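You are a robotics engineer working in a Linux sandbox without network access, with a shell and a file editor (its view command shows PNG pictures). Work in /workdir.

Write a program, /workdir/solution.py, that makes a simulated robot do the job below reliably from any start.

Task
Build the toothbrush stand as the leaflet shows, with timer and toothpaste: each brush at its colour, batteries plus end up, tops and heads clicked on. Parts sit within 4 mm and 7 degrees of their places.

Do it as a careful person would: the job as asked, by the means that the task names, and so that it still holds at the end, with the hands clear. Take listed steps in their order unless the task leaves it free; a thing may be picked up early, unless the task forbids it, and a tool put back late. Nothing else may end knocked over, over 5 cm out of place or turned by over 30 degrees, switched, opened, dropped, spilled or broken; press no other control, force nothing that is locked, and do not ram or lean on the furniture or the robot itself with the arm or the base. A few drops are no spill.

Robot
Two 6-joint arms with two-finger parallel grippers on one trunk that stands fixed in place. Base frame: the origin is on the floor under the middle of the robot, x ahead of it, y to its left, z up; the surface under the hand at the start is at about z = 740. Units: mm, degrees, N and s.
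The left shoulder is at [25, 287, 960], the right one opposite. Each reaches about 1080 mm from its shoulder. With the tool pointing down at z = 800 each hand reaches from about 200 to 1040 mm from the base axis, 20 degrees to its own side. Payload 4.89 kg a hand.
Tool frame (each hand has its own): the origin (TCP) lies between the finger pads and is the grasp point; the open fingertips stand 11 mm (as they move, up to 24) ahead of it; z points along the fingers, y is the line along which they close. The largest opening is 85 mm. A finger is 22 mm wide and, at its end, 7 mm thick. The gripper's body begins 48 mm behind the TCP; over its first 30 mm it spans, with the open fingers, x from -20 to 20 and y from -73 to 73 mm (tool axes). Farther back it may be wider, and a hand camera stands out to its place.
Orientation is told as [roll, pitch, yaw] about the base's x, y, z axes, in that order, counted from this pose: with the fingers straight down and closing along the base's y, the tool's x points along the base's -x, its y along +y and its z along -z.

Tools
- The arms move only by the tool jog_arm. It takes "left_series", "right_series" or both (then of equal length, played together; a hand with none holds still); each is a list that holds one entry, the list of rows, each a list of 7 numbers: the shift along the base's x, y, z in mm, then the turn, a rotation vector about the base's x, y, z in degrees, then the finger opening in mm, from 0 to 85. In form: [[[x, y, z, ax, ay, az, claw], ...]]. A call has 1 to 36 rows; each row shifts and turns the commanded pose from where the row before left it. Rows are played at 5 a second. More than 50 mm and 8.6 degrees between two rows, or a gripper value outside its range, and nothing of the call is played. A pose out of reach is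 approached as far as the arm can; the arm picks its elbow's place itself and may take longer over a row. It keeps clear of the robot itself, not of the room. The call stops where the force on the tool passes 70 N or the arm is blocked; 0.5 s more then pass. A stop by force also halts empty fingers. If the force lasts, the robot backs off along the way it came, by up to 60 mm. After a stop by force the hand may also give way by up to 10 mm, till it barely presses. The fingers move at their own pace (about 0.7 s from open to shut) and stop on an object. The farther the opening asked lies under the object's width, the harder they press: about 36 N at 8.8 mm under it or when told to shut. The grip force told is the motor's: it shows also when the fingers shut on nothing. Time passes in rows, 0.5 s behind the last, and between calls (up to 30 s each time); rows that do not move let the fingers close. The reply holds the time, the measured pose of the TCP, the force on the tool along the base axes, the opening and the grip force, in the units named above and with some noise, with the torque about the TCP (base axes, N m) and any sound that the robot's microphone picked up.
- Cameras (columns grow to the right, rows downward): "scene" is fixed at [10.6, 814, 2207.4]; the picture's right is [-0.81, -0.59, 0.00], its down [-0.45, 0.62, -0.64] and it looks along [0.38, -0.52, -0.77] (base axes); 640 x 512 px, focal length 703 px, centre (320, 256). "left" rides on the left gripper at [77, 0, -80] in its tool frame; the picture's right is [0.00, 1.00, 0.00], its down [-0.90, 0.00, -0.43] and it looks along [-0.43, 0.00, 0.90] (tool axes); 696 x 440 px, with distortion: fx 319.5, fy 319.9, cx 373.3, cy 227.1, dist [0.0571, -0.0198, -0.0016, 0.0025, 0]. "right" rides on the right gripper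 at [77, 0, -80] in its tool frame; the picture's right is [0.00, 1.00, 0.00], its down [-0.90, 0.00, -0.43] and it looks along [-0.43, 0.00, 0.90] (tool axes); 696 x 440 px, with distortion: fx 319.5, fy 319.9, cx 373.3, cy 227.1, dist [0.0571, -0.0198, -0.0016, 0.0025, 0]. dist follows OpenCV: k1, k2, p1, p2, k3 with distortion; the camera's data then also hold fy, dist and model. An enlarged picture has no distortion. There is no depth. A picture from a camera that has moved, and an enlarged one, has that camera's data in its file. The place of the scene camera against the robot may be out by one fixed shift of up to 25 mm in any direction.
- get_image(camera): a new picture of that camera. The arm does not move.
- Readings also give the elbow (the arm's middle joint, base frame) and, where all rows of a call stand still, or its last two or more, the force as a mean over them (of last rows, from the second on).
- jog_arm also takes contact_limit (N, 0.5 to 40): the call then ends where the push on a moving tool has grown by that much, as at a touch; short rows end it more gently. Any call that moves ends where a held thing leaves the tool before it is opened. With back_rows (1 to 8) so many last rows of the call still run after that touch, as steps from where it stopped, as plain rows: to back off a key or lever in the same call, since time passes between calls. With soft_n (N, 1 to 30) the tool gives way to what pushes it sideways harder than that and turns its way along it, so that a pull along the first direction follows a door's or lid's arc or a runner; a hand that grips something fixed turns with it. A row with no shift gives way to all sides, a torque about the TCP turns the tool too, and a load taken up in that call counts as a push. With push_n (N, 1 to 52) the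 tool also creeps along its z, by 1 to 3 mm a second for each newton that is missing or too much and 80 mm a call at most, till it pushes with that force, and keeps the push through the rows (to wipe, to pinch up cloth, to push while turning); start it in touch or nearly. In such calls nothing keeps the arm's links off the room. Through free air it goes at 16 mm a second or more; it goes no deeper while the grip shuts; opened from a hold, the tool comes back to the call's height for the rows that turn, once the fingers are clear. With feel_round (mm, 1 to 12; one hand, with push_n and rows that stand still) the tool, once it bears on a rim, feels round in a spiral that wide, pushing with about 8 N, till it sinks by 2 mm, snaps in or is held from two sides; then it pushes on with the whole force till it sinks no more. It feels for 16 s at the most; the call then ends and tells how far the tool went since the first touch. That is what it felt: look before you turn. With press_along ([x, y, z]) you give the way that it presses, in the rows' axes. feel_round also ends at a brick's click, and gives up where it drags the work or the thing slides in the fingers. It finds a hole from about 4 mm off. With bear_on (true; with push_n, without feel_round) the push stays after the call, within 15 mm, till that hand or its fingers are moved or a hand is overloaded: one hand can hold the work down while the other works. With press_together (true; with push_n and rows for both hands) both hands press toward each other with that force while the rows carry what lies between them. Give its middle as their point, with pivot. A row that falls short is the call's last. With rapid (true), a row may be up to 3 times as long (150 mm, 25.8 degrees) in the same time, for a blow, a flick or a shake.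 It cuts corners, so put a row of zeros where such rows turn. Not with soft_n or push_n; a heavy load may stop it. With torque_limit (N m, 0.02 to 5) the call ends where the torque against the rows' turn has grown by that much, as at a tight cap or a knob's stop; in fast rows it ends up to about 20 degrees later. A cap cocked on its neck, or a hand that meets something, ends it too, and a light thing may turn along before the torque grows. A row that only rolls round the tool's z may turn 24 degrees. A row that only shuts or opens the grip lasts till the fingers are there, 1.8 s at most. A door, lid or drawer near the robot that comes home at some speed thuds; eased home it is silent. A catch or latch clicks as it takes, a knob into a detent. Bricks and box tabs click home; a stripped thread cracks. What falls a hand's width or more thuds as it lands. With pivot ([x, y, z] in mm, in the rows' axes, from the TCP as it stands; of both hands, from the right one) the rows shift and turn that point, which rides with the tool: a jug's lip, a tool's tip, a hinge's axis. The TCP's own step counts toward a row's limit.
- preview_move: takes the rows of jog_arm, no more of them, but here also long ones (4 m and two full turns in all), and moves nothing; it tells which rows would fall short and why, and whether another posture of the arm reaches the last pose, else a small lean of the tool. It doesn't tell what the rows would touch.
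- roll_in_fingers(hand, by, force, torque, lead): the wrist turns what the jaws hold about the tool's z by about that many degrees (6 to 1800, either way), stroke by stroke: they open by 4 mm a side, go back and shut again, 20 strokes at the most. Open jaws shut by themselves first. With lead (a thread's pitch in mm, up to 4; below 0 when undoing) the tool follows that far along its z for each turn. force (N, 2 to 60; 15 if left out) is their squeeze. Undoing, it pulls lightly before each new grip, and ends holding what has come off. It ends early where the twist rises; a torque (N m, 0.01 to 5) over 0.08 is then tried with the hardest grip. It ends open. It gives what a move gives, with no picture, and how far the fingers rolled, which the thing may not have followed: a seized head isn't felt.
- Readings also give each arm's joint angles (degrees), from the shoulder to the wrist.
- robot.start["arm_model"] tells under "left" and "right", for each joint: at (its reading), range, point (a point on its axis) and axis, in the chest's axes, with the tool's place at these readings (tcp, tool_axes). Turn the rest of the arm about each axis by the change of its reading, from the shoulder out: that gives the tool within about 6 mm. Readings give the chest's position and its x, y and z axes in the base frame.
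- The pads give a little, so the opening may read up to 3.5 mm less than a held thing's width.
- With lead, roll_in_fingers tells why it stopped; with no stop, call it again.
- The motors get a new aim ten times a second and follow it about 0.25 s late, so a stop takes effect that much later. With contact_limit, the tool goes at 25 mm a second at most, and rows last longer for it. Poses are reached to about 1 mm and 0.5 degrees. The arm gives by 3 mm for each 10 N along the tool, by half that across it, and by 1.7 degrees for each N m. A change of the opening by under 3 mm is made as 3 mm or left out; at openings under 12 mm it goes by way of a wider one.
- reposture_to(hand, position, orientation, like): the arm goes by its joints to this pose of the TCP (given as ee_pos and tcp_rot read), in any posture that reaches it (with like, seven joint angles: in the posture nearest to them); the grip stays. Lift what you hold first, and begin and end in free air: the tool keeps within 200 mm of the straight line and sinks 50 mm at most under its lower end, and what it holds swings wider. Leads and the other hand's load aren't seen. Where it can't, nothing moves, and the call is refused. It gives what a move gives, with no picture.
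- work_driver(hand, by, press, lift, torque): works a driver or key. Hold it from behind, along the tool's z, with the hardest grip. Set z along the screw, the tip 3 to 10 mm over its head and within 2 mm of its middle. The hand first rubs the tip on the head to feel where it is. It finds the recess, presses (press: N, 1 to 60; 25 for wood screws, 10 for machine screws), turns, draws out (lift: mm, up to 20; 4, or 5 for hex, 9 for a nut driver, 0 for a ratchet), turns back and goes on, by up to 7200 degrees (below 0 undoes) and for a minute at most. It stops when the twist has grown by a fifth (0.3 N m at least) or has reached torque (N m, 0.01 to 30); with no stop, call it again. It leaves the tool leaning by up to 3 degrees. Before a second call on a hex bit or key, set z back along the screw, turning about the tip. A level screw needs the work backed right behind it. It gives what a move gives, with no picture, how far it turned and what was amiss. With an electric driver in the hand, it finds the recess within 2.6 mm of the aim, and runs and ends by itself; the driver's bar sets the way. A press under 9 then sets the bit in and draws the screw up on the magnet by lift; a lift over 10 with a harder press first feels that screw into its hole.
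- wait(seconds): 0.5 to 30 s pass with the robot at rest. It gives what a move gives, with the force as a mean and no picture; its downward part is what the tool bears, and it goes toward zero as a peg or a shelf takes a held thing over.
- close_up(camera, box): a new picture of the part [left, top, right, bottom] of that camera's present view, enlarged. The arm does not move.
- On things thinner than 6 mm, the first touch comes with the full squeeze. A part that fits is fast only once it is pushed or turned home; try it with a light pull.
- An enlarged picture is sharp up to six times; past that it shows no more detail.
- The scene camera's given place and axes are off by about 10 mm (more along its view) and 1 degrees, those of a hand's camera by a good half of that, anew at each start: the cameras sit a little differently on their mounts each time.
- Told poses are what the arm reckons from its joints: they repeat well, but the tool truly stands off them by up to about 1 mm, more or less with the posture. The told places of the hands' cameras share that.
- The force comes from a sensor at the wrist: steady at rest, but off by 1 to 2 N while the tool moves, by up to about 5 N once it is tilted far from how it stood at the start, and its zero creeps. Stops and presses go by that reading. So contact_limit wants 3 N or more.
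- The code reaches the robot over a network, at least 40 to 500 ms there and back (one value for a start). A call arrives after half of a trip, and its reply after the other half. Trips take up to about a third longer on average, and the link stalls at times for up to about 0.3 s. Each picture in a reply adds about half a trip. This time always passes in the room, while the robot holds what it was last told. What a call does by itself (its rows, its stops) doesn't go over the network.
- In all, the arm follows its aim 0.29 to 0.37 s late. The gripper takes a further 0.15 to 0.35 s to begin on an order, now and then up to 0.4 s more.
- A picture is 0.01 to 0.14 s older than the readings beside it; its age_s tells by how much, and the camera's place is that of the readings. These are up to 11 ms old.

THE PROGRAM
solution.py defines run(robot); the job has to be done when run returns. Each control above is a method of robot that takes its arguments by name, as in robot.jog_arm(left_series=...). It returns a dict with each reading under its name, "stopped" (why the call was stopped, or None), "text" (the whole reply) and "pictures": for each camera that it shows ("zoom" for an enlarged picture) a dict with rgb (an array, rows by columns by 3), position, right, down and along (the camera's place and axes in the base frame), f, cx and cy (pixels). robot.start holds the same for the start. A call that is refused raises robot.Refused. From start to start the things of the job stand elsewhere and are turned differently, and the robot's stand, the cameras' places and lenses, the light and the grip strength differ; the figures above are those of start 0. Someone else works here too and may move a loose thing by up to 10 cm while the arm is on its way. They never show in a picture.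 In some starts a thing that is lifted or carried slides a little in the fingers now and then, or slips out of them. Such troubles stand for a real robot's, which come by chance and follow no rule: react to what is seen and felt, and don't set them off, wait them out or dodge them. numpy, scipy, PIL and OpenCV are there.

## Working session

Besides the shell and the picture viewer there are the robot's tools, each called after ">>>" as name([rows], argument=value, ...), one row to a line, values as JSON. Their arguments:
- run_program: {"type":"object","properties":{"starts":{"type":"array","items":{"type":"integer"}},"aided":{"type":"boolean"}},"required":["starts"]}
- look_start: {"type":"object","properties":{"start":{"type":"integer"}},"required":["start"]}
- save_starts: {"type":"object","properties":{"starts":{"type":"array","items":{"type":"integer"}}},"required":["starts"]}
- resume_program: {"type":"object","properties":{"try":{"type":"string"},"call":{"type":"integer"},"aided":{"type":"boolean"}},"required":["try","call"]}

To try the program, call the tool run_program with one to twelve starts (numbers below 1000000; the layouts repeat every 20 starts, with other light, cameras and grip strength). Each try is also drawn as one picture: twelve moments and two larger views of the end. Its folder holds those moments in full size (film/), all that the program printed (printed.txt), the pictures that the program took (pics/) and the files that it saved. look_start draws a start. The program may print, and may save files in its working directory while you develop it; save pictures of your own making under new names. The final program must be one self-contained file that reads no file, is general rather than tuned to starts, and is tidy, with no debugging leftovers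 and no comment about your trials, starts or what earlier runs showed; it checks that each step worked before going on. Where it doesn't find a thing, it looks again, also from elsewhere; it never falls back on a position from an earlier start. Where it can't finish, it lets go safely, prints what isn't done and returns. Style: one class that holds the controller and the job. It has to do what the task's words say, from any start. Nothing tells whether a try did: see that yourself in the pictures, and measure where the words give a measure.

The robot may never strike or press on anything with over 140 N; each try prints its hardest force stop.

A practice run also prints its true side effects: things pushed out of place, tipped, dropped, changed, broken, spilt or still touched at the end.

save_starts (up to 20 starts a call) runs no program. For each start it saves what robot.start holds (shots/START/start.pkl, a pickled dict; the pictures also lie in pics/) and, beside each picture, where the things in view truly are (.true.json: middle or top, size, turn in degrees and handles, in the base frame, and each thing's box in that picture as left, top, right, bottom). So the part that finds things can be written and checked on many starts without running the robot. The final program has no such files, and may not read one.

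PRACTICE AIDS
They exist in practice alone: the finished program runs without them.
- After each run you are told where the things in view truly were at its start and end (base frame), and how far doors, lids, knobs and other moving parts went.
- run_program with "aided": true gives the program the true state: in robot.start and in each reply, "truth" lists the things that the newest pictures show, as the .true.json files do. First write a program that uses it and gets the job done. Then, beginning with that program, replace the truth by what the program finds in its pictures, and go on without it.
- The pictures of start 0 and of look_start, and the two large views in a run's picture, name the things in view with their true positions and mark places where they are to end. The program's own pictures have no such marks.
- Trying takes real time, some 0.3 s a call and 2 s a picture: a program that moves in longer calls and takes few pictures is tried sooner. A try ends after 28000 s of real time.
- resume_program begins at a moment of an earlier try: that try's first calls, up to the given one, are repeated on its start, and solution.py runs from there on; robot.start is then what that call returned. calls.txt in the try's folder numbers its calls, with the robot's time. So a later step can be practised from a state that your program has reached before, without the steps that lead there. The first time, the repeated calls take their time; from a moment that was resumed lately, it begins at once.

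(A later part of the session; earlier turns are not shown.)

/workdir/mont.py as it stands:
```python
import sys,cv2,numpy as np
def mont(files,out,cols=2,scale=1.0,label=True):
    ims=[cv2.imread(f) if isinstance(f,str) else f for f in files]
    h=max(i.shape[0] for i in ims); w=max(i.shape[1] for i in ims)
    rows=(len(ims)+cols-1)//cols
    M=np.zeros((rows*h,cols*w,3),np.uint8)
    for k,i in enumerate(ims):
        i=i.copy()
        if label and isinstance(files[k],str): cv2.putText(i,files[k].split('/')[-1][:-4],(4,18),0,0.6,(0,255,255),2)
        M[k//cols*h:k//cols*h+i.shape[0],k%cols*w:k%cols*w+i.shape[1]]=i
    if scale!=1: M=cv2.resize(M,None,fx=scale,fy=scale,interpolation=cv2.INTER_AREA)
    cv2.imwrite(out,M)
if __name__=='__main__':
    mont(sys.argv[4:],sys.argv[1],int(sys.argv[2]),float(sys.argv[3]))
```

```bash
cd /workdir; cat dev/p1_models.py
```

```text
"""Build the toothbrush stand that the leaflet shows, with two arms and their hand cameras.

Parts are found by matching coloured models to survey pictures and measured by fitting the
models' edges to close-ups. Each is measured again in the fingers, fitted by touch and checked.
Units are mm, degrees and N. A pose is a 4 x 4 matrix. A part's frame has its origin in the
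middle of its foot and z up; the stand's x runs from red to blue and its dots face -y.
"""
import itertools
from types import SimpleNamespace

import cv2
import numpy as np
from scipy.optimize import least_squares
from scipy.spatial.transform import Rotation

HANDS = ("left", "right")
COLOURS = ("red", "yellow", "green", "blue")
SLOTS = dict(zip(COLOURS, (-82.5, -27.5, 27.5, 82.5)))
HUES = {"red": (3, 9), "orange": (22, 5.5), "wood": (31, 7), "yellow": (47, 8), "green": (127, 22),
        "teal": (176, 17), "blue": (216, 14), "purple": (265, 22)}
TABLE = 740.0
RACK_HEIGHT = 12.0
DOT_Y = -29.55
CAMERA_PLACE = np.array([77.0, 0.0, -80.0])
CAMERA_AXES = np.array([[0.0, -0.9027, -0.4303], [1.0, 0.0, 0.0], [0.0, -0.4303, 0.9027]])
TOOL_DOWN = np.diag([-1.0, 1.0, -1.0, 1.0])
RAY_STEPS = np.r_[0.8, 1.5, 2.5, np.arange(4.0, 130.0, 3.5)]


# ---------------------------------------------------------------- geometry

def shift(x=0.0, y=0.0, z=0.0):
    pose = np.eye(4)
    pose[:3, 3] = x, y, z
    return pose


def turn(x=0.0, y=0.0, z=0.0):
    """The pose that turns by this rotation vector."""
    pose = np.eye(4)
    pose[:3, :3] = Rotation.from_rotvec([x, y, z], degrees=True).as_matrix()
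    return pose


def twist(six):
    return shift(*six[:3]) @ turn(*six[3:])


def inverse(pose):
    return np.linalg.inv(pose)


def apply(pose, points):
    return np.asarray(points, float) @ pose[:3, :3].T + pose[:3, 3]


def unit(vectors):
    return vectors / np.maximum(np.linalg.norm(vectors, axis=-1, keepdims=True), 1e-9)


def wrap(angle):
    return (angle + 180.0) % 360.0 - 180.0


def bearing(vector):
    return float(np.degrees(np.arctan2(vector[1], vector[0])))


def lean(pose):
    """The angle between a pose's z and the vertical."""
    return float(np.degrees(np.arccos(np.clip(pose[2, 2], -1.0, 1.0))))


def tool_pose(place, yaw, tilt=0.0):
    """The tool with its camera looking toward yaw; tilt raises the fingers toward that side."""
    return shift(*place) @ turn(z=yaw) @ turn(y=-tilt) @ TOOL_DOWN


def grid(*axes):
    return np.array(list(itertools.product(*axes)), float)


def ramp(values, low, high):
    return np.clip((values - low) / (high - low), 0.0, 1.0)


# ---------------------------------------------------------------- models

def circle(z, radius, x=0.0, y=0.0, count=40):
    """Points of a level circle, each followed by its tangent."""
    angle = (np.arange(count) + 0.5) * 2 * np.pi / count
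    cos, sin = np.cos(angle), np.sin(angle)
    return np.c_[x + radius * cos, y + radius * sin, z + 0 * cos, -sin, cos, 0 * cos]


def line(start, end, count):
    """Points of a straight edge, each followed by its tangent."""
    start, end = np.array(start, float), np.array(end, float)
    along = (np.arange(count)[:, None] + 0.5) / count
    return np.c_[start + along * (end - start), np.tile(unit(end - start), (count, 1))]


def rectangle(z, half_x, half_y, corner=3.0):
    sides = []
    for side in (-1, 1):
        sides.append(line([corner - half_x, side * half_y, z], [half_x - corner, side * half_y, z], 40))
        sides.append(line([side * half_x, corner - half_y, z], [side * half_x, half_y - corner, z], 14))
    return np.vstack(sides)


def section(z, half_x, paint, half_y=None, y=0.0, power=2.0):
    """A level cut through a part, a superellipse; its paint holds up to the next cut."""
    return (z, half_x, half_x if half_y is None else half_y, y, power), paint


def loft(sections, edges, mark):
    """A part's model: surface samples, sharp edges, and the middle of its coloured mark."""
    rows = np.array([row for row, _ in sections], float)
    paints = [paint for _, paint in sections]
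    closed = np.vstack([rows[0] * [1, 0, 0, 1, 1], rows, rows[-1] * [1, 0, 0, 1, 1]])
    angle = (np.arange(48) + 0.5) * np.pi / 24
    cos, sin = np.cos(angle), np.sin(angle)

    def ring(z, half_x, half_y, y, power):
        scale = (np.abs(cos) ** power + np.abs(sin) ** power) ** (-1 / power)
        return np.c_[half_x * scale * cos, y + half_y * scale * sin, z + 0 * cos]

    points, rises, labels = [], [], []
    for low, high, paint in zip(closed, closed[1:], paints[:1] + paints):
        low, high = ring(*low), ring(*high)
        count = int(np.ceil(np.linalg.norm(high - low, axis=1).max() / 2.5))
        for step in range(count):
            points.append(low + (step + 0.5) / count * (high - low))
            rises.append((high - low) / count)
            labels.append(paint)
    points, rises = np.array(points), np.array(rises)
    faces = np.cross(np.roll(points, -1, 1) - np.roll(points, 1, 1), rises) / 2
    return SimpleNamespace(
        rows=rows, height=rows[-1, 0], points=points, rises=unit(rises), faces=faces,
        paints=np.repeat(np.array(labels)[:, None], len(angle), 1), edges=np.vstack(edges),
        cloud=np.vstack([points[::2, ::4].reshape(-1, 3), points[-1, :1]]),
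        mark=np.array(mark, float), is_round=bool(np.all(rows[:, 1] == rows[:, 2])))


def slab(half_x, half_y, height, edges):
    """The model of a box, which is measured by the sharp edges of its top alone."""
    xs, ys = (np.linspace(-half, half, int(half / 4) + 1) for half in (half_x, half_y))
    return SimpleNamespace(
        rows=np.array([[z, half_x, half_y, 0.0, 30.0] for z in (0.0, height)]), height=height,
        points=None, edges=np.vstack(edges), cloud=grid(xs, ys, [height / 2, height]), is_round=False)


MODELS = {
    "stand": slab(175, 40, 26, [rectangle(26, 110.5, 20.55), circle(26, 13.95, -143), circle(26, 17.55, 143)]
                  + [circle(26, 5.57, x, DOT_Y, 24) for x in SLOTS.values()]),
    "liner": slab(110, 20, 32, [rectangle(31.3, 109.6, 19.6, 6)]
                  + [circle(32, 13.15, x) for x in SLOTS.values()]),
    "barrel": loft([section(0, 11.5, "own"), section(50, 11.5, "own"), section(50, 9.25, "own"),
                    section(58, 9.25, "own")],
                   [circle(0.4, 11.3), circle(50, 11.5), circle(58, 9.25), circle(58, 8.1)], (0, 0, 33)),
    "battery": loft([section(0, 7.1, "own"), section(34.5, 7.1, "white"), section(48.7, 7.1, "any"),
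                     section(48.7, 2.5, "any"), section(50.3, 2.5, "any")],
                    [circle(0.3, 7.1), circle(34.5, 7.1), circle(48.7, 7.1)], (0, 0, 17)),
    "top": loft([section(0, 11.5, "white"), section(22, 11.5, "own"), section(40, 11.4, "white"),
                 section(57, 9.2, "white"), section(65, 7.0, "white"), section(65, 1.6, "any"),
                 section(82, 1.6, "any"), section(83, 0.8, "any")],
                [circle(0, 11.5), circle(22, 11.5), circle(40, 11.4), circle(65, 7.0)], (0, 0, 31)),
    "head": loft([section(0, 6.5, "white"), section(2, 6.5, "own"), section(11, 6.5, "white"),
                  section(19, 6.5, "white"), section(30, 4.5, "white"), section(52, 3.7, "white"),
                  section(52, 5.0, "white", 8.5, -3, 6), section(58.5, 5.0, "bristle", 8.5, -3, 6),
                  section(65, 5.0, "white", 8.5, -3, 6), section(72, 5.0, "white", 8.5, -3, 6),
                  section(72, 5.25, "white", 2.5, 3, 4), section(74, 5.0, "white", 2.3, 3, 4)],
                 [circle(0, 6.5), circle(2, 6.5), circle(11, 6.5), line([-4, 5.2, 74], [4, 5.2, 74], 8),
                  line([-4.9, 1, 73.7], [-4.9, 5, 73.7], 4), line([4.9, 1, 73.7], [4.9, 5, 73.7], 4)],
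                 (0, 0, 6.5)),
    "timer": loft([section(0, 12.5, "own"), section(12, 12.5, "own"), section(12, 11.7, "any"),
                   section(73, 11.7, "any"), section(73, 12.5, "own"), section(85, 12.5, "own")],
                  [circle(0.4, 12.3), circle(12, 12.5), circle(73, 12.5), circle(84.6, 12.3)], (0, 0, 82)),
    "paste": loft([section(0, 16, "own"), section(20, 16, "white"), section(57, 19.2, "label", 10.0),
                   section(76, 20.9, "white", 6.9), section(112, 24, "white", 1.0),
                   section(120, 24, "white", 1.0, 0, 4)],
                  [circle(0.4, 15.8), circle(20, 16), line([-23, 0, 120.1], [23, 0, 120.1], 30)], (0, 0, 10)),
}
MODELS["head"].paints[(MODELS["head"].paints == "bristle") & (MODELS["head"].points[..., 1] < 0)] = "own"
MODELS["paste"].paints[(MODELS["paste"].paints == "label") & (abs(MODELS["paste"].points[..., 0]) < 12)] = "own"


def inside(thing, points, skin=0.35):
    """Which points lie deeper than the skin within a thing."""
    local, rows = apply(inverse(thing.pose), points), thing.model.rows
    z = local[..., 2]
    half_x, half_y, y, power = (np.interp(z, rows[:, 0], rows[:, k]) for k in range(1, 5))
    across = np.abs(local[..., 0]) / np.maximum(half_x - skin, 0.01)
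    deep = np.abs(local[..., 1] - y) / np.maximum(half_y - skin, 0.01)
    within = np.minimum(across, 2) ** power + np.minimum(deep, 2) ** power < 1
    return within & (z > skin) & (z < thing.model.height - skin)


def cloud(thing):
    return apply(thing.pose, thing.model.cloud)


def middle(thing):
    return apply(thing.pose, [0, 0, thing.model.height / 2])


def fingertip(opening):
    """How far the fingertips stand ahead of the TCP; the fingers swing on 57 mm links."""
    return np.sqrt(57.15 ** 2 - (opening / 2 - 6.2) ** 2) - 32.6


def hand_boxes(opening):
    """The hand as boxes (low and high corner) in the tool frame; the first six are the fingers."""
    tip, gap = fingertip(opening), opening / 2
    finger = [[-11, gap, tip - 38, 11, gap + 7.5, tip], [-9, gap + 7, tip - 42, 9, gap + 13.5, tip - 6],
              [-16, gap + 2, tip - 66, 16, gap + 33, tip - 39]]
    mirrored = [[x0, -y1, z0, x1, -y0, z1] for x0, y0, z0, x1, y1, z1 in finger]
    links = max(56.0, gap + 34)
    body = [[-20, -links, -70, 20, links, -46], [-20, -links - 11, -103, 20, links + 11, -58],
            [-38, -38, -330, 38, 38, -102], [-56, -19, -121, -30, 19, -82], [38, -22, -127, 99, 22, -82]]
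    return np.array(finger + mirrored + body, float).reshape(-1, 2, 3)


def box_gap(boxes, points):
    """The least distance from the points to the boxes."""
    beyond = np.maximum(np.maximum(boxes[:, :1] - points, points - boxes[:, 1:]), 0.0)
    return float(np.sqrt((beyond ** 2).sum(-1).min())) if len(points) else np.inf
```

```bash
cd /workdir; cat dev/p2_vision.py
```

```text
# ---------------------------------------------------------------- pictures

def make_view(picture, tool, opening, camera):
    """An undistorted picture with its tool pose; camera holds the hand's mount and table grey."""
    return SimpleNamespace(rgb=picture["rgb"], focal=picture["f"], tool=tool, opening=opening, camera=camera,
                           centre=np.array([picture["cx"], picture["cy"]]) - 0.5, maps={},
                           smooth=cv2.GaussianBlur(picture["rgb"].astype(np.float32), (0, 0), 0.9))


def mount_pose(error):
    """The camera's pose in the tool frame, given the six errors of its mount."""
    nominal = shift(*CAMERA_PLACE)
    nominal[:3, :3] = CAMERA_AXES
    return nominal @ twist(error)


def eye(view):
    return apply(view.tool, view.camera.mount[:3, 3])


def project(view, points):
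    local = apply(inverse(view.tool @ view.camera.mount), points)
    return local[..., :2] / np.maximum(local[..., 2:], 1.0) * view.focal + view.centre


def rays(view, pixels):
    flat = (np.asarray(pixels, float) - view.centre) / view.focal
    return unit(np.concatenate([flat, np.ones_like(flat[..., :1])], -1) @ (view.tool @ view.camera.mount)[:3, :3].T)


def at_height(view, pixels, z):
    """Where the rays through these pixels cross the level z."""
    way, start = rays(view, pixels), eye(view)
    return start + way * (z - start[2]) / np.minimum(way[..., 2:], -0.05)


def sample(image, pixels, mode=cv2.INTER_LINEAR):
    pixels = pixels.astype(np.float32)
    return cv2.remap(image, pixels[..., 0], pixels[..., 1], mode)


def behind_fingers(view, points, margin):
    boxes = hand_boxes(view.opening)[:7] + np.array([-margin, margin])[:, None]
    start = apply(inverse(view.tool), points)
    way = view.camera.mount[:3, 3] - start + 1e-9
    low, high = (boxes[:, :1] - start) / way, (boxes[:, 1:] - start) / way
    enter, leave = np.minimum(low, high).max(-1), np.maximum(low, high).min(-1)
    return ((enter < leave) & (leave > 0)).any(0)


def hidden(view, points, things, steps=RAY_STEPS):
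    """Which points the things hide from the camera."""
    path = points[:, None] + unit(eye(view) - points)[:, None] * steps[:, None]
    result = np.zeros(len(points), bool)
    for thing in things:
        if len(points) and np.linalg.norm(path[::4, ::4] - middle(thing), axis=-1).min() < \
                thing.model.height / 2 + thing.model.rows[:, 1].max() + 15:
            result |= inside(thing, path).any(1)
    return result


def colour_map(view, name):
    """How surely each pixel shows a colour, or "white", or is "clear" of the fingers."""
    if name in view.maps:
        return view.maps[name]
    height, width = view.rgb.shape[:2]
    if name == "hsv":
        result = cv2.cvtColor(view.smooth * (0.47 / view.camera.grey).astype(np.float32), cv2.COLOR_RGB2HSV)
    elif name == "clear":
        pixels = grid(np.linspace(0, height, 56), np.linspace(0, width, 88))[:, ::-1]
        free = ~behind_fingers(view, eye(view) + 300 * rays(view, pixels), 3.0)
        result = cv2.resize(free.reshape(56, 88).astype(np.float32), (width, height))
        result *= view.rgb.max(-1) > 0
    else:
        hue, saturation, value = cv2.split(colour_map(view, "hsv"))
        if name == "white":
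            result = ramp(saturation, 0.3, 0.2) * (0.3 * ramp(value, 0.22, 0.32) + 0.7 * ramp(value, 0.5, 0.62))
        else:
            centre, width = HUES[name]
            faintest = 0.33 if centre < 60 else 0.2
            result = (ramp(np.abs(wrap(hue - centre)), 1.3 * width, 0.8 * width) * ramp(value, 0.03, 0.08)
                      * ramp(saturation, faintest - 0.08, faintest + 0.08))
    view.maps[name] = result.astype(np.float32)
    return view.maps[name]


def blobs(view, colour):
    """The middles of a colour's patches, in pixels."""
    mask = (colour_map(view, colour) * colour_map(view, "clear") > 0.5).astype(np.uint8)
    _, _, stats, centres = cv2.connectedComponentsWithStats(mask)
    side = np.sqrt(stats[1:, cv2.CC_STAT_AREA]) / view.focal
    return centres[1:][(side > 0.008) & (side < 0.45)]


# ---------------------------------------------------------------- finding things by their colours

def likeness(views, thing, moves, others=()):
    """How well the pictures show a part's colours (0 to 1) after each of these shifts."""
    model, pick = thing.model, (slice(None, None, 2), slice(None, None, 4))
    points = apply(thing.pose, model.points[pick].reshape(-1, 3))
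    faces, paints = model.faces[pick].reshape(-1, 3) @ thing.pose[:3, :3].T, model.paints[pick].ravel()
    centre = apply(thing.pose, model.mark)
    halo = centre + circle(0, model.rows[0, 1] + 12, count=12)[:, :3]
    shown = {paint: np.zeros(len(moves)) for paint in ("own", "white", "halo") if paint in paints or paint == "halo"}
    seen = {paint: np.zeros(len(moves)) for paint in shown}
    for view in views:
        if np.abs(project(view, centre) - np.array(view.rgb.shape[1::-1]) / 2).max() > 420:
            continue
        area = (faces * unit(eye(view) - points)).sum(1)
        area[area > 0] *= ~hidden(view, points[area > 0], [thing, *others], RAY_STEPS[::2])
        for paint in shown:
            chosen = (area > 0) & (paints == paint)
            spots, weights = (halo, np.ones(len(halo))) if paint == "halo" else (points[chosen], area[chosen])
            if len(spots):
                pixels = project(view, spots + moves[:, None])
                weights = sample(colour_map(view, "clear"), pixels) * weights
                values = sample(colour_map(view, "white" if paint == "white" else thing.colour), pixels)
                shown[paint] += (weights * values).sum(1)
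                seen[paint] += weights.sum(1)
    share = {paint: shown[paint] / (seen[paint] + 3.0) for paint in shown}
    return share["own"] * share.get("white", 1.0) * (1 - share["halo"] ** 2)


def rest_poses(kind, table, lying):
    """The ways in which a part can rest, with its foot over the origin."""
    model = MODELS[kind]
    if not lying:
        yaws = [0] if model.is_round else range(0, 360 if kind == "head" else 180, 30)
        floors = [table + RACK_HEIGHT, table] if kind == "head" else [table]
        return [shift(z=floor) @ turn(z=yaw) for floor in floors for yaw in yaws]
    droop, rolls = {"top": (1.0, [0]), "paste": (7.5, [90]), "head": (1.0, [0, 90, 180])}.get(kind, (0.0, [0]))
    return [shift(z=table + model.rows[0, 1]) @ turn(z=heading) @ turn(y=90 + droop) @ turn(z=roll)
            for heading in range(0, 360, 20) for roll in rolls]


def climb(views, thing, others):
    """Shifts and turns a part on the table to where it fits the pictures best; gives that fit."""
    score, mark = 0.0, thing.model.mark
    fixed_yaw = thing.model.is_round and lean(thing.pose) < 10
    for step, swing in ((2.5, 10.0), (1.5, 5.0), (0.7, 2.5)):
        moves = grid(*[np.arange(-2, 3) * step] * 2, [0])
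        pivot, trials = shift(*apply(thing.pose, mark)), []
        for angle in [0] if fixed_yaw else (0, -swing, swing):
            trial = moved(thing, pivot @ turn(z=angle) @ inverse(pivot) @ thing.pose)
            scores = likeness(views, trial, moves, others)
            trials.append((scores.max(), shift(*moves[scores.argmax()]) @ trial.pose))
        score, thing.pose = max(trials, key=lambda trial: trial[0])
    return score


def moved(thing, pose):
    return SimpleNamespace(**{**vars(thing), "pose": pose})


def search_part(views, part, table, others, lying, allowed):
    """The best match for a part among all patches of its colour, as (score, pose)."""
    poses, trials = rest_poses(part.kind, table, lying), []
    mark = part.model.mark
    heights = {round(apply(poses[0], mark)[2])} | ({round(table + 66)} if part.kind == "paste" and not lying else set())
    seeds = np.vstack([at_height(view, blobs(view, part.colour), z) for view in views for z in heights])
    seeds = [seed for seed in seeds if allowed(seed)
             and not any(inside(other, [*seed[:2], table + 14], -3.0) for other in others)]
    moves = grid(*[np.arange(-8, 9, 4.0)] * 2, [0])
    while seeds:
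        near = np.linalg.norm(np.array(seeds)[:, :2] - seeds[0][:2], axis=1) < 10
        seed = np.array(seeds)[near].mean(0)
        seeds = [spot for spot, used in zip(seeds, near) if not used]
        first = moved(part, shift(*(seed - apply(poses[0], mark))[:2]) @ poses[0])
        if tint(views, part.colour, apply(first.pose, mark) + moves) < 0.3:
            continue
        for pose in poses:
            trial = moved(part, shift(*(seed - apply(pose, mark))[:2]) @ pose)
            scores = likeness(views, trial, moves)
            trials.append((scores.max(), moved(part, shift(*moves[scores.argmax()]) @ trial.pose)))
    best = [trial for _, trial in sorted(trials, key=lambda trial: -trial[0])[:4]]
    results = [(climb(views, trial, others), trial.pose) for trial in best]
    return max(results, key=lambda result: result[0], default=(0.0, None))


def tint(views, colour, points):
    """The share of the pictures that show a colour at any of the points, among those that see them."""
    shown = seen = 0.0
    for view in views:
        pixels = project(view, points[None])
        clear = sample(colour_map(view, "clear"), pixels)
        shown += (clear * sample(colour_map(view, colour), pixels)).max()
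        seen += clear.mean()
    return shown / (seen + 0.1)


def overhead(views, colour, z):
    """A plan of the workplace at the level z (rows along x, 2 mm each): where the pictures show a colour."""
    xs, ys = np.meshgrid(np.arange(150.0, 1150.0, 2), np.arange(-900.0, 900.0, 2), indexing="ij")
    points, shown, seen = np.stack([xs, ys, np.full_like(xs, z)], -1), 0.0, 0.0
    for view in views:
        pixels = project(view, points)
        weight = sample(colour_map(view, "clear"), pixels) * (400 / np.linalg.norm(points - eye(view), axis=-1)) ** 2
        shown, seen = shown + weight * sample(colour_map(view, colour), pixels), seen + weight
    return (shown / (seen + 0.02)).astype(np.float32), points


def match_plan(plan, points, pattern, half, yaws):
    """The score and level pose at which a pattern, a function of local x and y, fits a plan best."""
    xs, ys = np.meshgrid(*[np.arange(-half, half + 1, 2.0)] * 2, indexing="ij")
    results = []
    for yaw in yaws:
        cos, sin = np.cos(np.radians(yaw)), np.sin(np.radians(yaw))
        kernel = pattern(cos * xs + sin * ys, cos * ys - sin * xs).astype(np.float32)
        kernel = np.where(kernel > 0, kernel / kernel[kernel > 0].sum(), kernel / -kernel[kernel < 0].sum())
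        fit = cv2.filter2D(plan, -1, kernel, borderType=cv2.BORDER_CONSTANT)
        place = points[np.unravel_index(fit.argmax(), fit.shape)]
        results.append((float(fit.max()), shift(*place) @ turn(z=yaw)))
    return max(results, key=lambda result: result[0])


def search_liner(views, table):
    """The liner: a white bar with darker holes and a darker surround."""
    def pattern(x, y):
        hole = np.min([np.hypot(x - slot, y) for slot in SLOTS.values()], 0)
        outside = np.maximum(abs(x) - 110, abs(y) - 20)
        return 1.0 * ((outside < -2) & (hole > 14)) - 3.0 * (hole < 12) - 1.0 * ((outside > 3) & (outside < 12))
    plan, points = overhead(views, "white", table + 32)
    score, pose = match_plan(plan, points, pattern, 126, range(0, 180, 3))
    return score, shift(z=-32) @ pose


def search_leaflet(views, table):
    """The foot of the leaflet: a long white edge that faces the robot."""
    def pattern(x, y):
        return 1.0 * ((abs(y) < 205) & (x > 2) & (x < 110)) - 1.0 * (
            ((abs(y) < 205) & (x < -2) & (x > -24)) | ((abs(abs(y) - 245) < 15) & (abs(x - 15) < 15)))
    return match_plan(*overhead(views, "white", table + 3), pattern, 266, range(-60, 61, 3))


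def search_stand(views, table):
    """The stand, from its row of dots: every two dots suggest a pose that the others must bear out."""
    dots = np.array([[x, DOT_Y, 26.0] for x in SLOTS.values()])
    between = np.array([[x, y, 26.0] for x in (-143, -110, -55, 0, 55, 110, 143) for y in (DOT_Y, -DOT_Y)])
    best = (0.0, None)
    for view in views:
        spots = [at_height(view, blobs(view, colour), table + 26) for colour in COLOURS]
        for i, j in itertools.combinations(range(4), 2):
            for first, second in itertools.product(spots[i], spots[j]):
                if abs(np.linalg.norm(second - first) / (dots[j, 0] - dots[i, 0]) - 1) > 0.07:
                    continue
                pose = (shift(*(first + second) / 2) @ turn(z=bearing(second - first))
                        @ shift(*-(dots[i] + dots[j]) / 2))
                misses = [np.linalg.norm(seen - dot, axis=1).min(initial=99.0)
                          for seen, dot in zip(spots, apply(pose, dots))]
                stone = sample(colour_map(view, "white"), project(view, apply(pose, between))[None]).mean()
                score = float(np.mean(ramp(np.array(misses), 7.0, 1.0)) * (0.5 + 0.5 * stone))
                best = max(best, (score, pose), key=lambda result: result[0])
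    return best


def search_boards(views, table):
    """Points on wooden boards, on the book and beyond the table's edge."""
    wood, points = overhead(views, "wood", table + 14)
    mask = (wood + overhead(views, "red", table + 14)[0] > 0.4).astype(np.uint8)
    mask = cv2.morphologyEx(mask, cv2.MORPH_CLOSE, np.ones((7, 7), np.uint8))
    mask = cv2.morphologyEx(mask, cv2.MORPH_OPEN, cv2.getStructuringElement(cv2.MORPH_ELLIPSE, (15, 15)))
    return points[::3, ::3][mask[::3, ::3] > 0] + [0, 0, 4]


# ---------------------------------------------------------------- measuring things by their edges

def outline(view, thing, others):
    """The visible points of a thing's edges and silhouette, and their tangents."""
    model, edges = thing.model, thing.model.edges
    if model.points is not None:
        facing = (model.faces * (apply(inverse(thing.pose), eye(view)) - model.points)).sum(-1)
        after = np.roll(facing, -1, 1)
        level, k = np.nonzero((facing * after < 0) & (np.abs(model.rises[..., 2]) > 0.5))
        share = (facing[level, k] / (facing[level, k] - after[level, k]))[:, None]
        points = (1 - share) * model.points[level, k] + share * np.roll(model.points, -1, 1)[level, k]
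        edges = np.vstack([edges, np.c_[points, model.rises[level, k]]])
    points, tangents = apply(thing.pose, edges[:, :3]), edges[:, 3:] @ thing.pose[:3, :3].T
    pixels, size = project(view, points), np.array(view.rgb.shape[1::-1])
    keep = np.all((pixels > 5) & (pixels < size - 6), axis=1) & ~behind_fingers(view, points, 0.7)
    keep[keep] = ~hidden(view, points[keep], [thing, *others])
    return points[keep], tangents[keep]


def edge_profiles(view, points, tangents, reach):
    """How sharply the picture changes across each outline point, up to reach mm to either side."""
    pixels = project(view, points)
    along = unit(project(view, points + 0.05 * tangents) - pixels)
    normals = along[:, ::-1] * [-1, 1]
    scale = view.focal / apply(inverse(view.tool @ view.camera.mount), points.mean(0))[2]
    half = int(max(2.5, reach * scale) * 2) + 2
    steps = np.arange(-half, half + 1) * 0.5
    across = pixels[:, None] + steps[:, None] * normals[:, None]
    colours = sum(sample(view.smooth, across + side * along[:, None], cv2.INTER_CUBIC) for side in (-1.5, 0, 1.5))
    sharpness = np.linalg.norm(colours[:, 2:] - colours[:, :-2], axis=-1) * 40 / view.camera.grey.mean()
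    return SimpleNamespace(points=points, pixels=pixels, normals=normals, scale=scale,
                           steps=steps[1:-1], sharpness=sharpness)


def nearest_edges(profiles, expected, width):
    """For each profile, the place in pixels of the likeliest edge near the expected one, or NaN."""
    left, centre, right = (profiles.sharpness[:, k:k + len(profiles.steps) - 2] for k in range(3))
    places = profiles.steps[1:-1] + 0.25 * (left - right) / np.minimum(left - 2 * centre + right, -1e-6)
    merit = np.sqrt(np.minimum(centre, 25)) * np.exp(-((places - expected[:, None]) / width) ** 2)
    merit = np.where((centre > left) & (centre >= right) & (centre > 2.5), merit, 0.0)
    return np.where(merit.max(1) > 0.1, places[np.arange(len(places)), merit.argmax(1)], np.nan)


def fit_edges(views, thing, spread, pivot=None, others=(), reach=3.0):
    """Moves a thing so that its outline lies on the pictures' edges; gives the share that does.

    spread holds the expected error of its pose, as three shifts and three turns of the pivot pose.
    """
    pivot = shift(*middle(thing)) if pivot is None else pivot
    start, spread, error, share = thing.pose, np.array(spread, float), np.zeros(6), 0.0
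    for stage, span in enumerate((reach, reach / 2, 1.0, 0.7)):
        found = []
        for view in views:
            points, tangents = outline(view, thing, others)
            if len(points) > 8:
                profiles = edge_profiles(view, points, tangents, span)
                nudged = [apply(pivot @ twist(0.01 * axis) @ inverse(pivot), points) for axis in np.eye(6)]
                profiles.slopes = ((project(view, np.array(nudged)) - profiles.pixels) * profiles.normals).sum(-1).T * 100
                found.append(profiles)
        if not found:
            return 0.0
        step = best_guess(found, spread, reach) if stage == 0 else np.zeros(6)
        slopes = np.vstack([profiles.slopes / profiles.scale for profiles in found])
        for width in (1.0, 0.7, 0.5, 0.5):
            gaps = np.concatenate([nearest_edges(p, p.slopes @ step, max(1.5, width * p.scale)) / p.scale for p in found])
            weights = np.nan_to_num(1 / (1 + ((gaps - slopes @ step) / (0.4 * width)) ** 2)) / 0.5 ** 2
            step = np.linalg.solve((slopes.T * weights) @ slopes + np.diag(spread ** -2),
                                   (slopes.T * weights) @ np.nan_to_num(gaps) - error / spread ** 2)
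        error += step
        thing.pose = pivot @ twist(error) @ inverse(pivot) @ start
        limit = np.concatenate([np.full(len(p.points), max(0.35, 0.7 / p.scale)) for p in found])
        share = float(np.mean(np.abs(gaps - slopes @ step) < limit))
    return share


def best_guess(found, spread, reach):
    """Of many random small moves, the one that lays the most outline points on edges."""
    guesses = np.random.default_rng(0).normal(size=(3000, 6)) * np.minimum(spread, [reach / 2] * 3 + [2 * reach] * 3)
    guesses[:1000] *= 0.4
    merit = 0.0
    for profiles in found:
        edges = np.sqrt(np.minimum(profiles.sharpness, 16))
        edges[:, [0, -1]] = edges.mean()
        index = np.clip(np.rint((guesses @ profiles.slopes.T - profiles.steps[0]) * 2), 0, edges.shape[1] - 1)
        merit = merit + edges[np.arange(len(edges)), index.astype(int)].sum(1)
    return guesses[np.argmax(merit)]


def calibrate(views, stand, table):
    """Finds a hand camera's mount and the stand's pose from pictures of the stand.

    Gives the share of the stand's edges that the worst picture bears out.
    """
    camera, start, solution = views[0].camera, stand.pose, np.zeros(10)
    spread = np.array([6, 6, 6, 0.7, 0.7, 0.7, 50, 50, 0.6, 50])

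    def set_up(values):
        camera.mount = mount_pose(values[:6])
        stand.pose = shift(*values[6:9]) @ shift(z=table - start[2, 3]) @ start @ turn(z=values[9])

    def misses(values):
        set_up(values)
        return [((project(view, apply(stand.pose, local)) - seen) * normals).sum(-1) / scale
                for view, local, seen, normals, scale in matches]

    matches = []
    for view in views:
        alone = moved(stand, search_stand([view], table)[1])
        if alone.pose is None:
            return 0.0
        fit_edges([view], alone, [3, 3, 10, 1.5, 1.5, 1.5], reach=4.0)
        profiles = edge_profiles(view, *outline(view, alone, ()), 1.0)
        gaps = nearest_edges(profiles, np.zeros(len(profiles.points)), 2.0)
        good = np.isfinite(gaps)
        seen = profiles.pixels[good] + gaps[good, None] * profiles.normals[good]
        matches.append((view, apply(inverse(alone.pose), profiles.points[good]), seen,
                        profiles.normals[good], profiles.scale))
    for loss in ("linear", "cauchy"):
        solution = least_squares(lambda values: np.concatenate([*misses(values), values / spread]),
                                 solution, loss=loss, f_scale=0.4).x
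    return min(float(np.mean(np.abs(gaps) < 0.6)) for gaps in misses(solution))
```

```bash
cd /workdir; cat dev/off.py; cat dev/t_cal.py; cat dev/base.py; cat dev/e4.py; ls runs; ls dev
```

```text
import pickle,glob,json,sys,time,os
H=os.path.dirname(os.path.abspath(__file__))
exec(open(H+'/p1_models.py').read()+open(H+'/p2_vision.py').read())
np.set_printoptions(precision=2,suppress=True,linewidth=200)
NS=SimpleNamespace
def cam(): return NS(mount=mount_pose(np.zeros(6)),grey=np.array([120.,120,120]))
def lv(f,c):
    d=pickle.load(open(f,'rb')); T=np.eye(4); T[:3,:3]=d['R']; T[:3,3]=d['tcp']
    return make_view(d,T,d['opening'],c)
def thing(kind,colour=None,pose=None): return NS(kind=kind,colour=colour,model=MODELS[kind],pose=pose)
def draw(v,things,z=1,others=()):
    im=cv2.resize(v.rgb[...,::-1],None,fx=z,fy=z,interpolation=cv2.INTER_CUBIC)
    for t in things:
        if t.pose is None: continue
        for q in project(v,outline(v,t,others)[0]):
            cv2.circle(im,tuple(np.round(((q+.5)*z-.5)*16).astype(int)),10,(255,0,255),-1,cv2.LINE_AA,4)
    return im
def grey(vs): return np.median(np.vstack([v.rgb[120:280,100:600].reshape(-1,3) for v in vs]),0).astype(float)
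from off import *
cams={}
for h in 'lr':
    c=cams[h]=cam(); vs=[lv(f,c) for f in sorted(glob.glob(f'../runs/004_start7/p*cal{h}.pkl'))]
    c.grey=grey([lv(glob.glob(f'../runs/004_start7/p*full{h}.pkl')[0],c)])
    for sel in ([0,6,10,13],[2,6,10,13,14],[1,5,9,13],[2,6,10,12,14],range(16)):
        c.mount=mount_pose(np.zeros(6))
        t0=time.time(); s=thing('stand',None,search_stand([vs[0]],740)[1]); q=calibrate([vs[i] for i in sel],s,740)
        print(h,round(q,2),c.mount[:3,3],c.mount[:3,2]*57.3,c.mount[0,0]*57.3,s.pose[:3,3],bearing(s.pose[:3,0]),time.time()-t0)
pickle.dump(cams,open('cams7.pkl','wb'))
import time, pickle
import numpy as np, cv2
from scipy.spatial.transform import Rotation as Rot
R0=np.diag([-1.,1.,-1.])
def rpy(r,p,y): return Rot.from_euler('xyz',[r,p,y],degrees=True).as_matrix()@R0
def down(yaw,tilt=0): # tilt>0: tool z leans toward the look direction (away from camera side)
    return Rot.from_euler('z',yaw,degrees=True).as_matrix()@Rot.from_euler('y',-tilt,degrees=True).as_matrix()@R0
class X:
    def __init__(s,robot):
        s.r=robot; s.st=dict(robot.start); s.claw={h:s.st[h+'_opening'] if s.st[h+'_opening']<84 else 85 for h in('left','right')}; s.n=0; s.log=[]
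    def pose(s,h): return np.array(s.st[h+'_ee_pos']),rpy(*s.st[h+'_tcp_rot'])
    def upd(s,r,tag=''):
        s.st.update({k:v for k,v in r.items() if k!='pictures'})
        if r.get('stopped'): print('STOPPED',tag,r['stopped'])
        return r
    def jog(s,h,rows,**kw):
        rows=[[float(v) for v in x] for x in rows]
        for i in range(0,len(rows),36):
            r=s.upd(s.r.jog_arm(**{h+'_series':[rows[i:i+36]]},**kw))
        s.claw[h]=rows[-1][6]
        return r
    def go(s,h,p=None,R=None,claw=None,step=45,**kw):
        p0,Ra=s.pose(h)
        p=p0 if p is None else np.array(p,float); R=Ra if R is None else R
        claw=s.claw[h] if claw is None else claw
        rv=Rot.from_matrix(R@Ra.T).as_rotvec(degrees=True)
        n=max(1,int(np.ceil(max(np.linalg.norm(p-p0)/step,np.linalg.norm(rv)/8))))
        return s.jog(h,[[*((p-p0)/n),*(rv/n),claw]]*n,**kw)
    def say(s,h,tag=''):
        print(tag,'t',s.st['clock'],h,s.st[h+'_ee_pos'],s.st[h+'_tcp_rot'],'F',s.st[h+'_force'],'T',s.st[h+'_ft_torque'],'open',s.st[h+'_opening'],s.st[h+'_gripper_force'],'J',s.st[h+'_joint angles'])
    def extra(s,r):
        known=('left_','right_','chest','clock','left joints','right joints')
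        print('   >>',' | '.join(l for l in r['text'].split('\n') if not l.startswith(known)))
    def pic(s,h,tag,box=None):
        r=s.r.get_image(camera=h) if box is None else s.r.close_up(camera=h,box=[float(b) for b in box])
        p=list(r['pictures'].values())[0]
        hh=h if h!='scene' else 'left'
        d=dict(p); d['tcp'],d['R']=s.pose(hh); d['tag']=tag; d['hand']=h; d['opening']=s.st[hh+'_opening']; d['truth']=r.get('truth')
        pickle.dump(d,open(f'p{s.n:03d}_{tag}.pkl','wb')); cv2.imwrite(f'p{s.n:03d}_{tag}.png',p['rgb'][...,::-1]); s.n+=1
        return d
    def px(s,h,P):
        p,R=s.pose(h); c=p+R@[77,0,-80]; d=np.array(P)-c
        al=R@[-.43,0,.903]; dn=R@[-.903,0,-.43]; rt=R[:,1]
        k=s.r.start['pictures'].get(h,dict(cx=373,cy=227,f=320))
        return k['cx']+k['f']*(d@rt)/(d@al),k['cy']+k['f']*(d@dn)/(d@al),k['f']/(d@al)
    def zoom(s,h,tag,P,mm):
        u,v,sc=s.px(h,P); w=max(mm*sc/2,36); 
        b=[u-w*696/440,v-w,u+w*696/440,v+w]
        b=[max(0,b[0]),max(0,b[1]),min(696,b[2]),min(440,b[3])]
        return s.pic(h,tag,b)
def run(robot):
    x=X(robot); L,R='left','right'
    def look(h,c,yaw,tilt,tag):
        Rm=down(yaw,tilt)
        x.go(h,np.array(c)-Rm@np.array([77,0,-80.]),Rm); x.upd(robot.wait(seconds=0.5)); x.pic(h,tag,[0,0,696,440])
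    x.go(R,[480,-520,1100],down(0))
    for c in ((400,60),(610,60),(610,360),(400,360)): look(L,[*c,1130],0,-10,'sl')
    x.go(L,[480,520,1100],down(0))
    for c in ((400,-460),(610,-460),(610,-200),(400,-200)): look(R,[*c,1130],0,-10,'sr')
    import json; json.dump(robot.start['truth'],open('truth.json','w'))
002_start7
003_start7
004_start7
005_start7
006_start0
006_start11
006_start14
006_start18
006_start19
006_start2
006_start3
006_start5
006_start6
006_start8
ba.py
ba2.py
base.py
cal_l_cam.pkl
cal_l_tcp.pkl
cal_r_cam.pkl
cal_r_tcp.pkl
cams7.pkl
col.py
e1.py
e2.py
e3.py
e4.py
fit0.py
off.py
p1_models.py
p2_vision.py
r2.py
r3.py
rect.py
t_cal.py
```

View /workdir/start0/pics/000_scene.png

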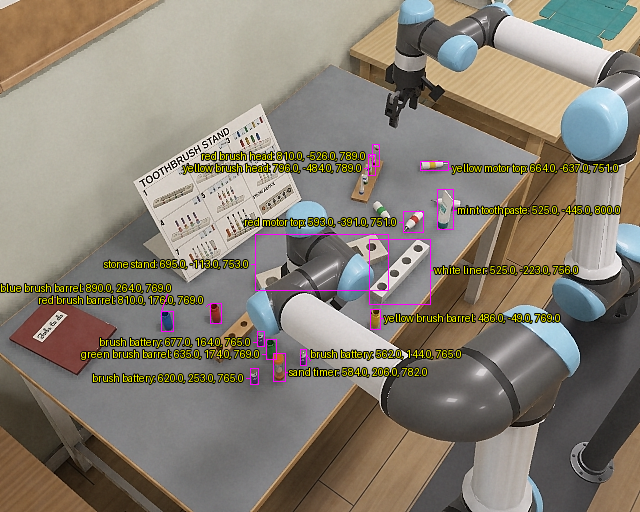

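```bash
cd /workdir; python mont.py /tmp/m.png 3 0.8 runs/006_start0/p00*_s?.png; cat runs/006_start0/truth.json | head -c 3500; cat t2.py
```

```text
[{"name": "stone stand", "centre": [695.0, -113.0, 753.0], "size": [350.0, 80.0, 26.0], "yaw": 62.0, "tilt": 0, "foot_top_z": [740.0, 766.0]}, {"name": "white liner", "centre": [525.0, -223.0, 756.0], "size": [220.0, 40.0, 32.0], "yaw": -92.0, "tilt": 0, "foot_top_z": [740.0, 772.0]}, {"name": "red brush barrel", "centre": [810.0, 176.0, 769.0], "size": [23.0, 23.0, 58.0], "yaw": 23.0, "tilt": 0, "foot_top_z": [740.0, 798.0]}, {"name": "brush battery", "centre": [562.0, 144.0, 765.0], "size": [14.0, 14.0, 50.0], "yaw": -78.0, "tilt": 0, "foot_top_z": [740.0, 790.0]}, {"name": "yellow brush barrel", "centre": [486.0, -49.0, 769.0], "size": [23.0, 23.0, 58.0], "yaw": 40.0, "tilt": 0, "foot_top_z": [740.0, 798.0]}, {"name": "brush battery", "centre": [540.0, 74.0, 765.0], "size": [14.0, 14.0, 50.0], "yaw": -106.0, "tilt": 0, "foot_top_z": [740.0, 790.0]}, {"name": "green brush barrel", "centre": [635.0, 174.0, 769.0], "size": [23.0, 23.0, 58.0], "yaw": -92.0, "tilt": 0, "foot_top_z": [740.0, 798.0]}, {"name": "brush battery", "centre": [677.0, 164.0, 765.0], "size": [14.0, 14.0, 50.0], "yaw": -66.0, "tilt": 0, "foot_top_z": [740.0, 790.0]}, {"name": "blue brush barrel", "centre": [890.0, 264.0, 769.0], "size": [23.0, 23.0, 58.0], "yaw": -35.0, "tilt": 0, "foot_top_z": [740.0, 798.0]}, {"name": "brush battery", "centre": [620.0, 253.0, 765.0], "size": [14.0, 14.0, 50.0], "yaw": -13.0, "tilt": 0, "foot_top_z": [740.0, 790.0]}, {"name": "sand timer", "centre": [584.0, 206.0, 782.0], "size": [25.0, 25.0, 85.0], "yaw": -143.0, "tilt": 0, "foot_top_z": [740.0, 825.0]}, {"name": "mint toothpaste", "centre": [525.0, -445.0, 800.0],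 "size": [48.0, 32.0, 120.0], "yaw": 151.0, "tilt": 0, "foot_top_z": [740.0, 860.0]}, {"name": "red motor top", "centre": [593.0, -391.0, 751.0], "size": [23.0, 23.0, 83.0], "yaw": 89.0, "tilt": 91, "foot_top_z": [739.0, 763.0]}, {"name": "red brush head", "centre": [810.0, -526.0, 789.0], "size": [13.0, 18.0, 74.0], "yaw": -71.0, "tilt": 0, "foot_top_z": [752.0, 826.0]}, {"name": "yellow motor top", "centre": [664.0, -637.0, 751.0], "size": [23.0, 23.0, 83.0], "yaw": -134.0, "tilt": 91, "foot_top_z": [739.0, 763.0]}, {"name": "yellow brush head", "centre": [796.0, -484.0, 789.0], "size": [13.0, 18.0, 74.0], "yaw": -71.0, "tilt": 0, "foot_top_z": [752.0, 826.0]}]import json,pickle
for s in range(20):
    seen={}
    for c in ('scene','left','right'):
        d=json.load(open(f'shots/{s}/pics/000_{c}.true.json'))
        for t in d['things']:
            seen[(t['name'],tuple(t['centre']))]=t
    st=pickle.load(open(f'shots/{s}/start.pkl','rb'))
    print(s,'L',st['left_ee_pos'],st['left_tcp_rot'],'R',st['right_ee_pos'],st['right_tcp_rot'],st['chest position'])
    print('   ','; '.join(f"{t['name'].replace('brush ','').replace('motor ','')[:9]} {int(t['centre'][0])},{int(t['centre'][1])}"+(f" y{int(t['yaw'])}" if t['size'][0]>30 or 'head' in t['name'] else '')+(f" T{t['tilt']}" if t['tilt'] else '') for t in seen.values()), set(t['foot_top_z'][0] for t in seen.values()))
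```

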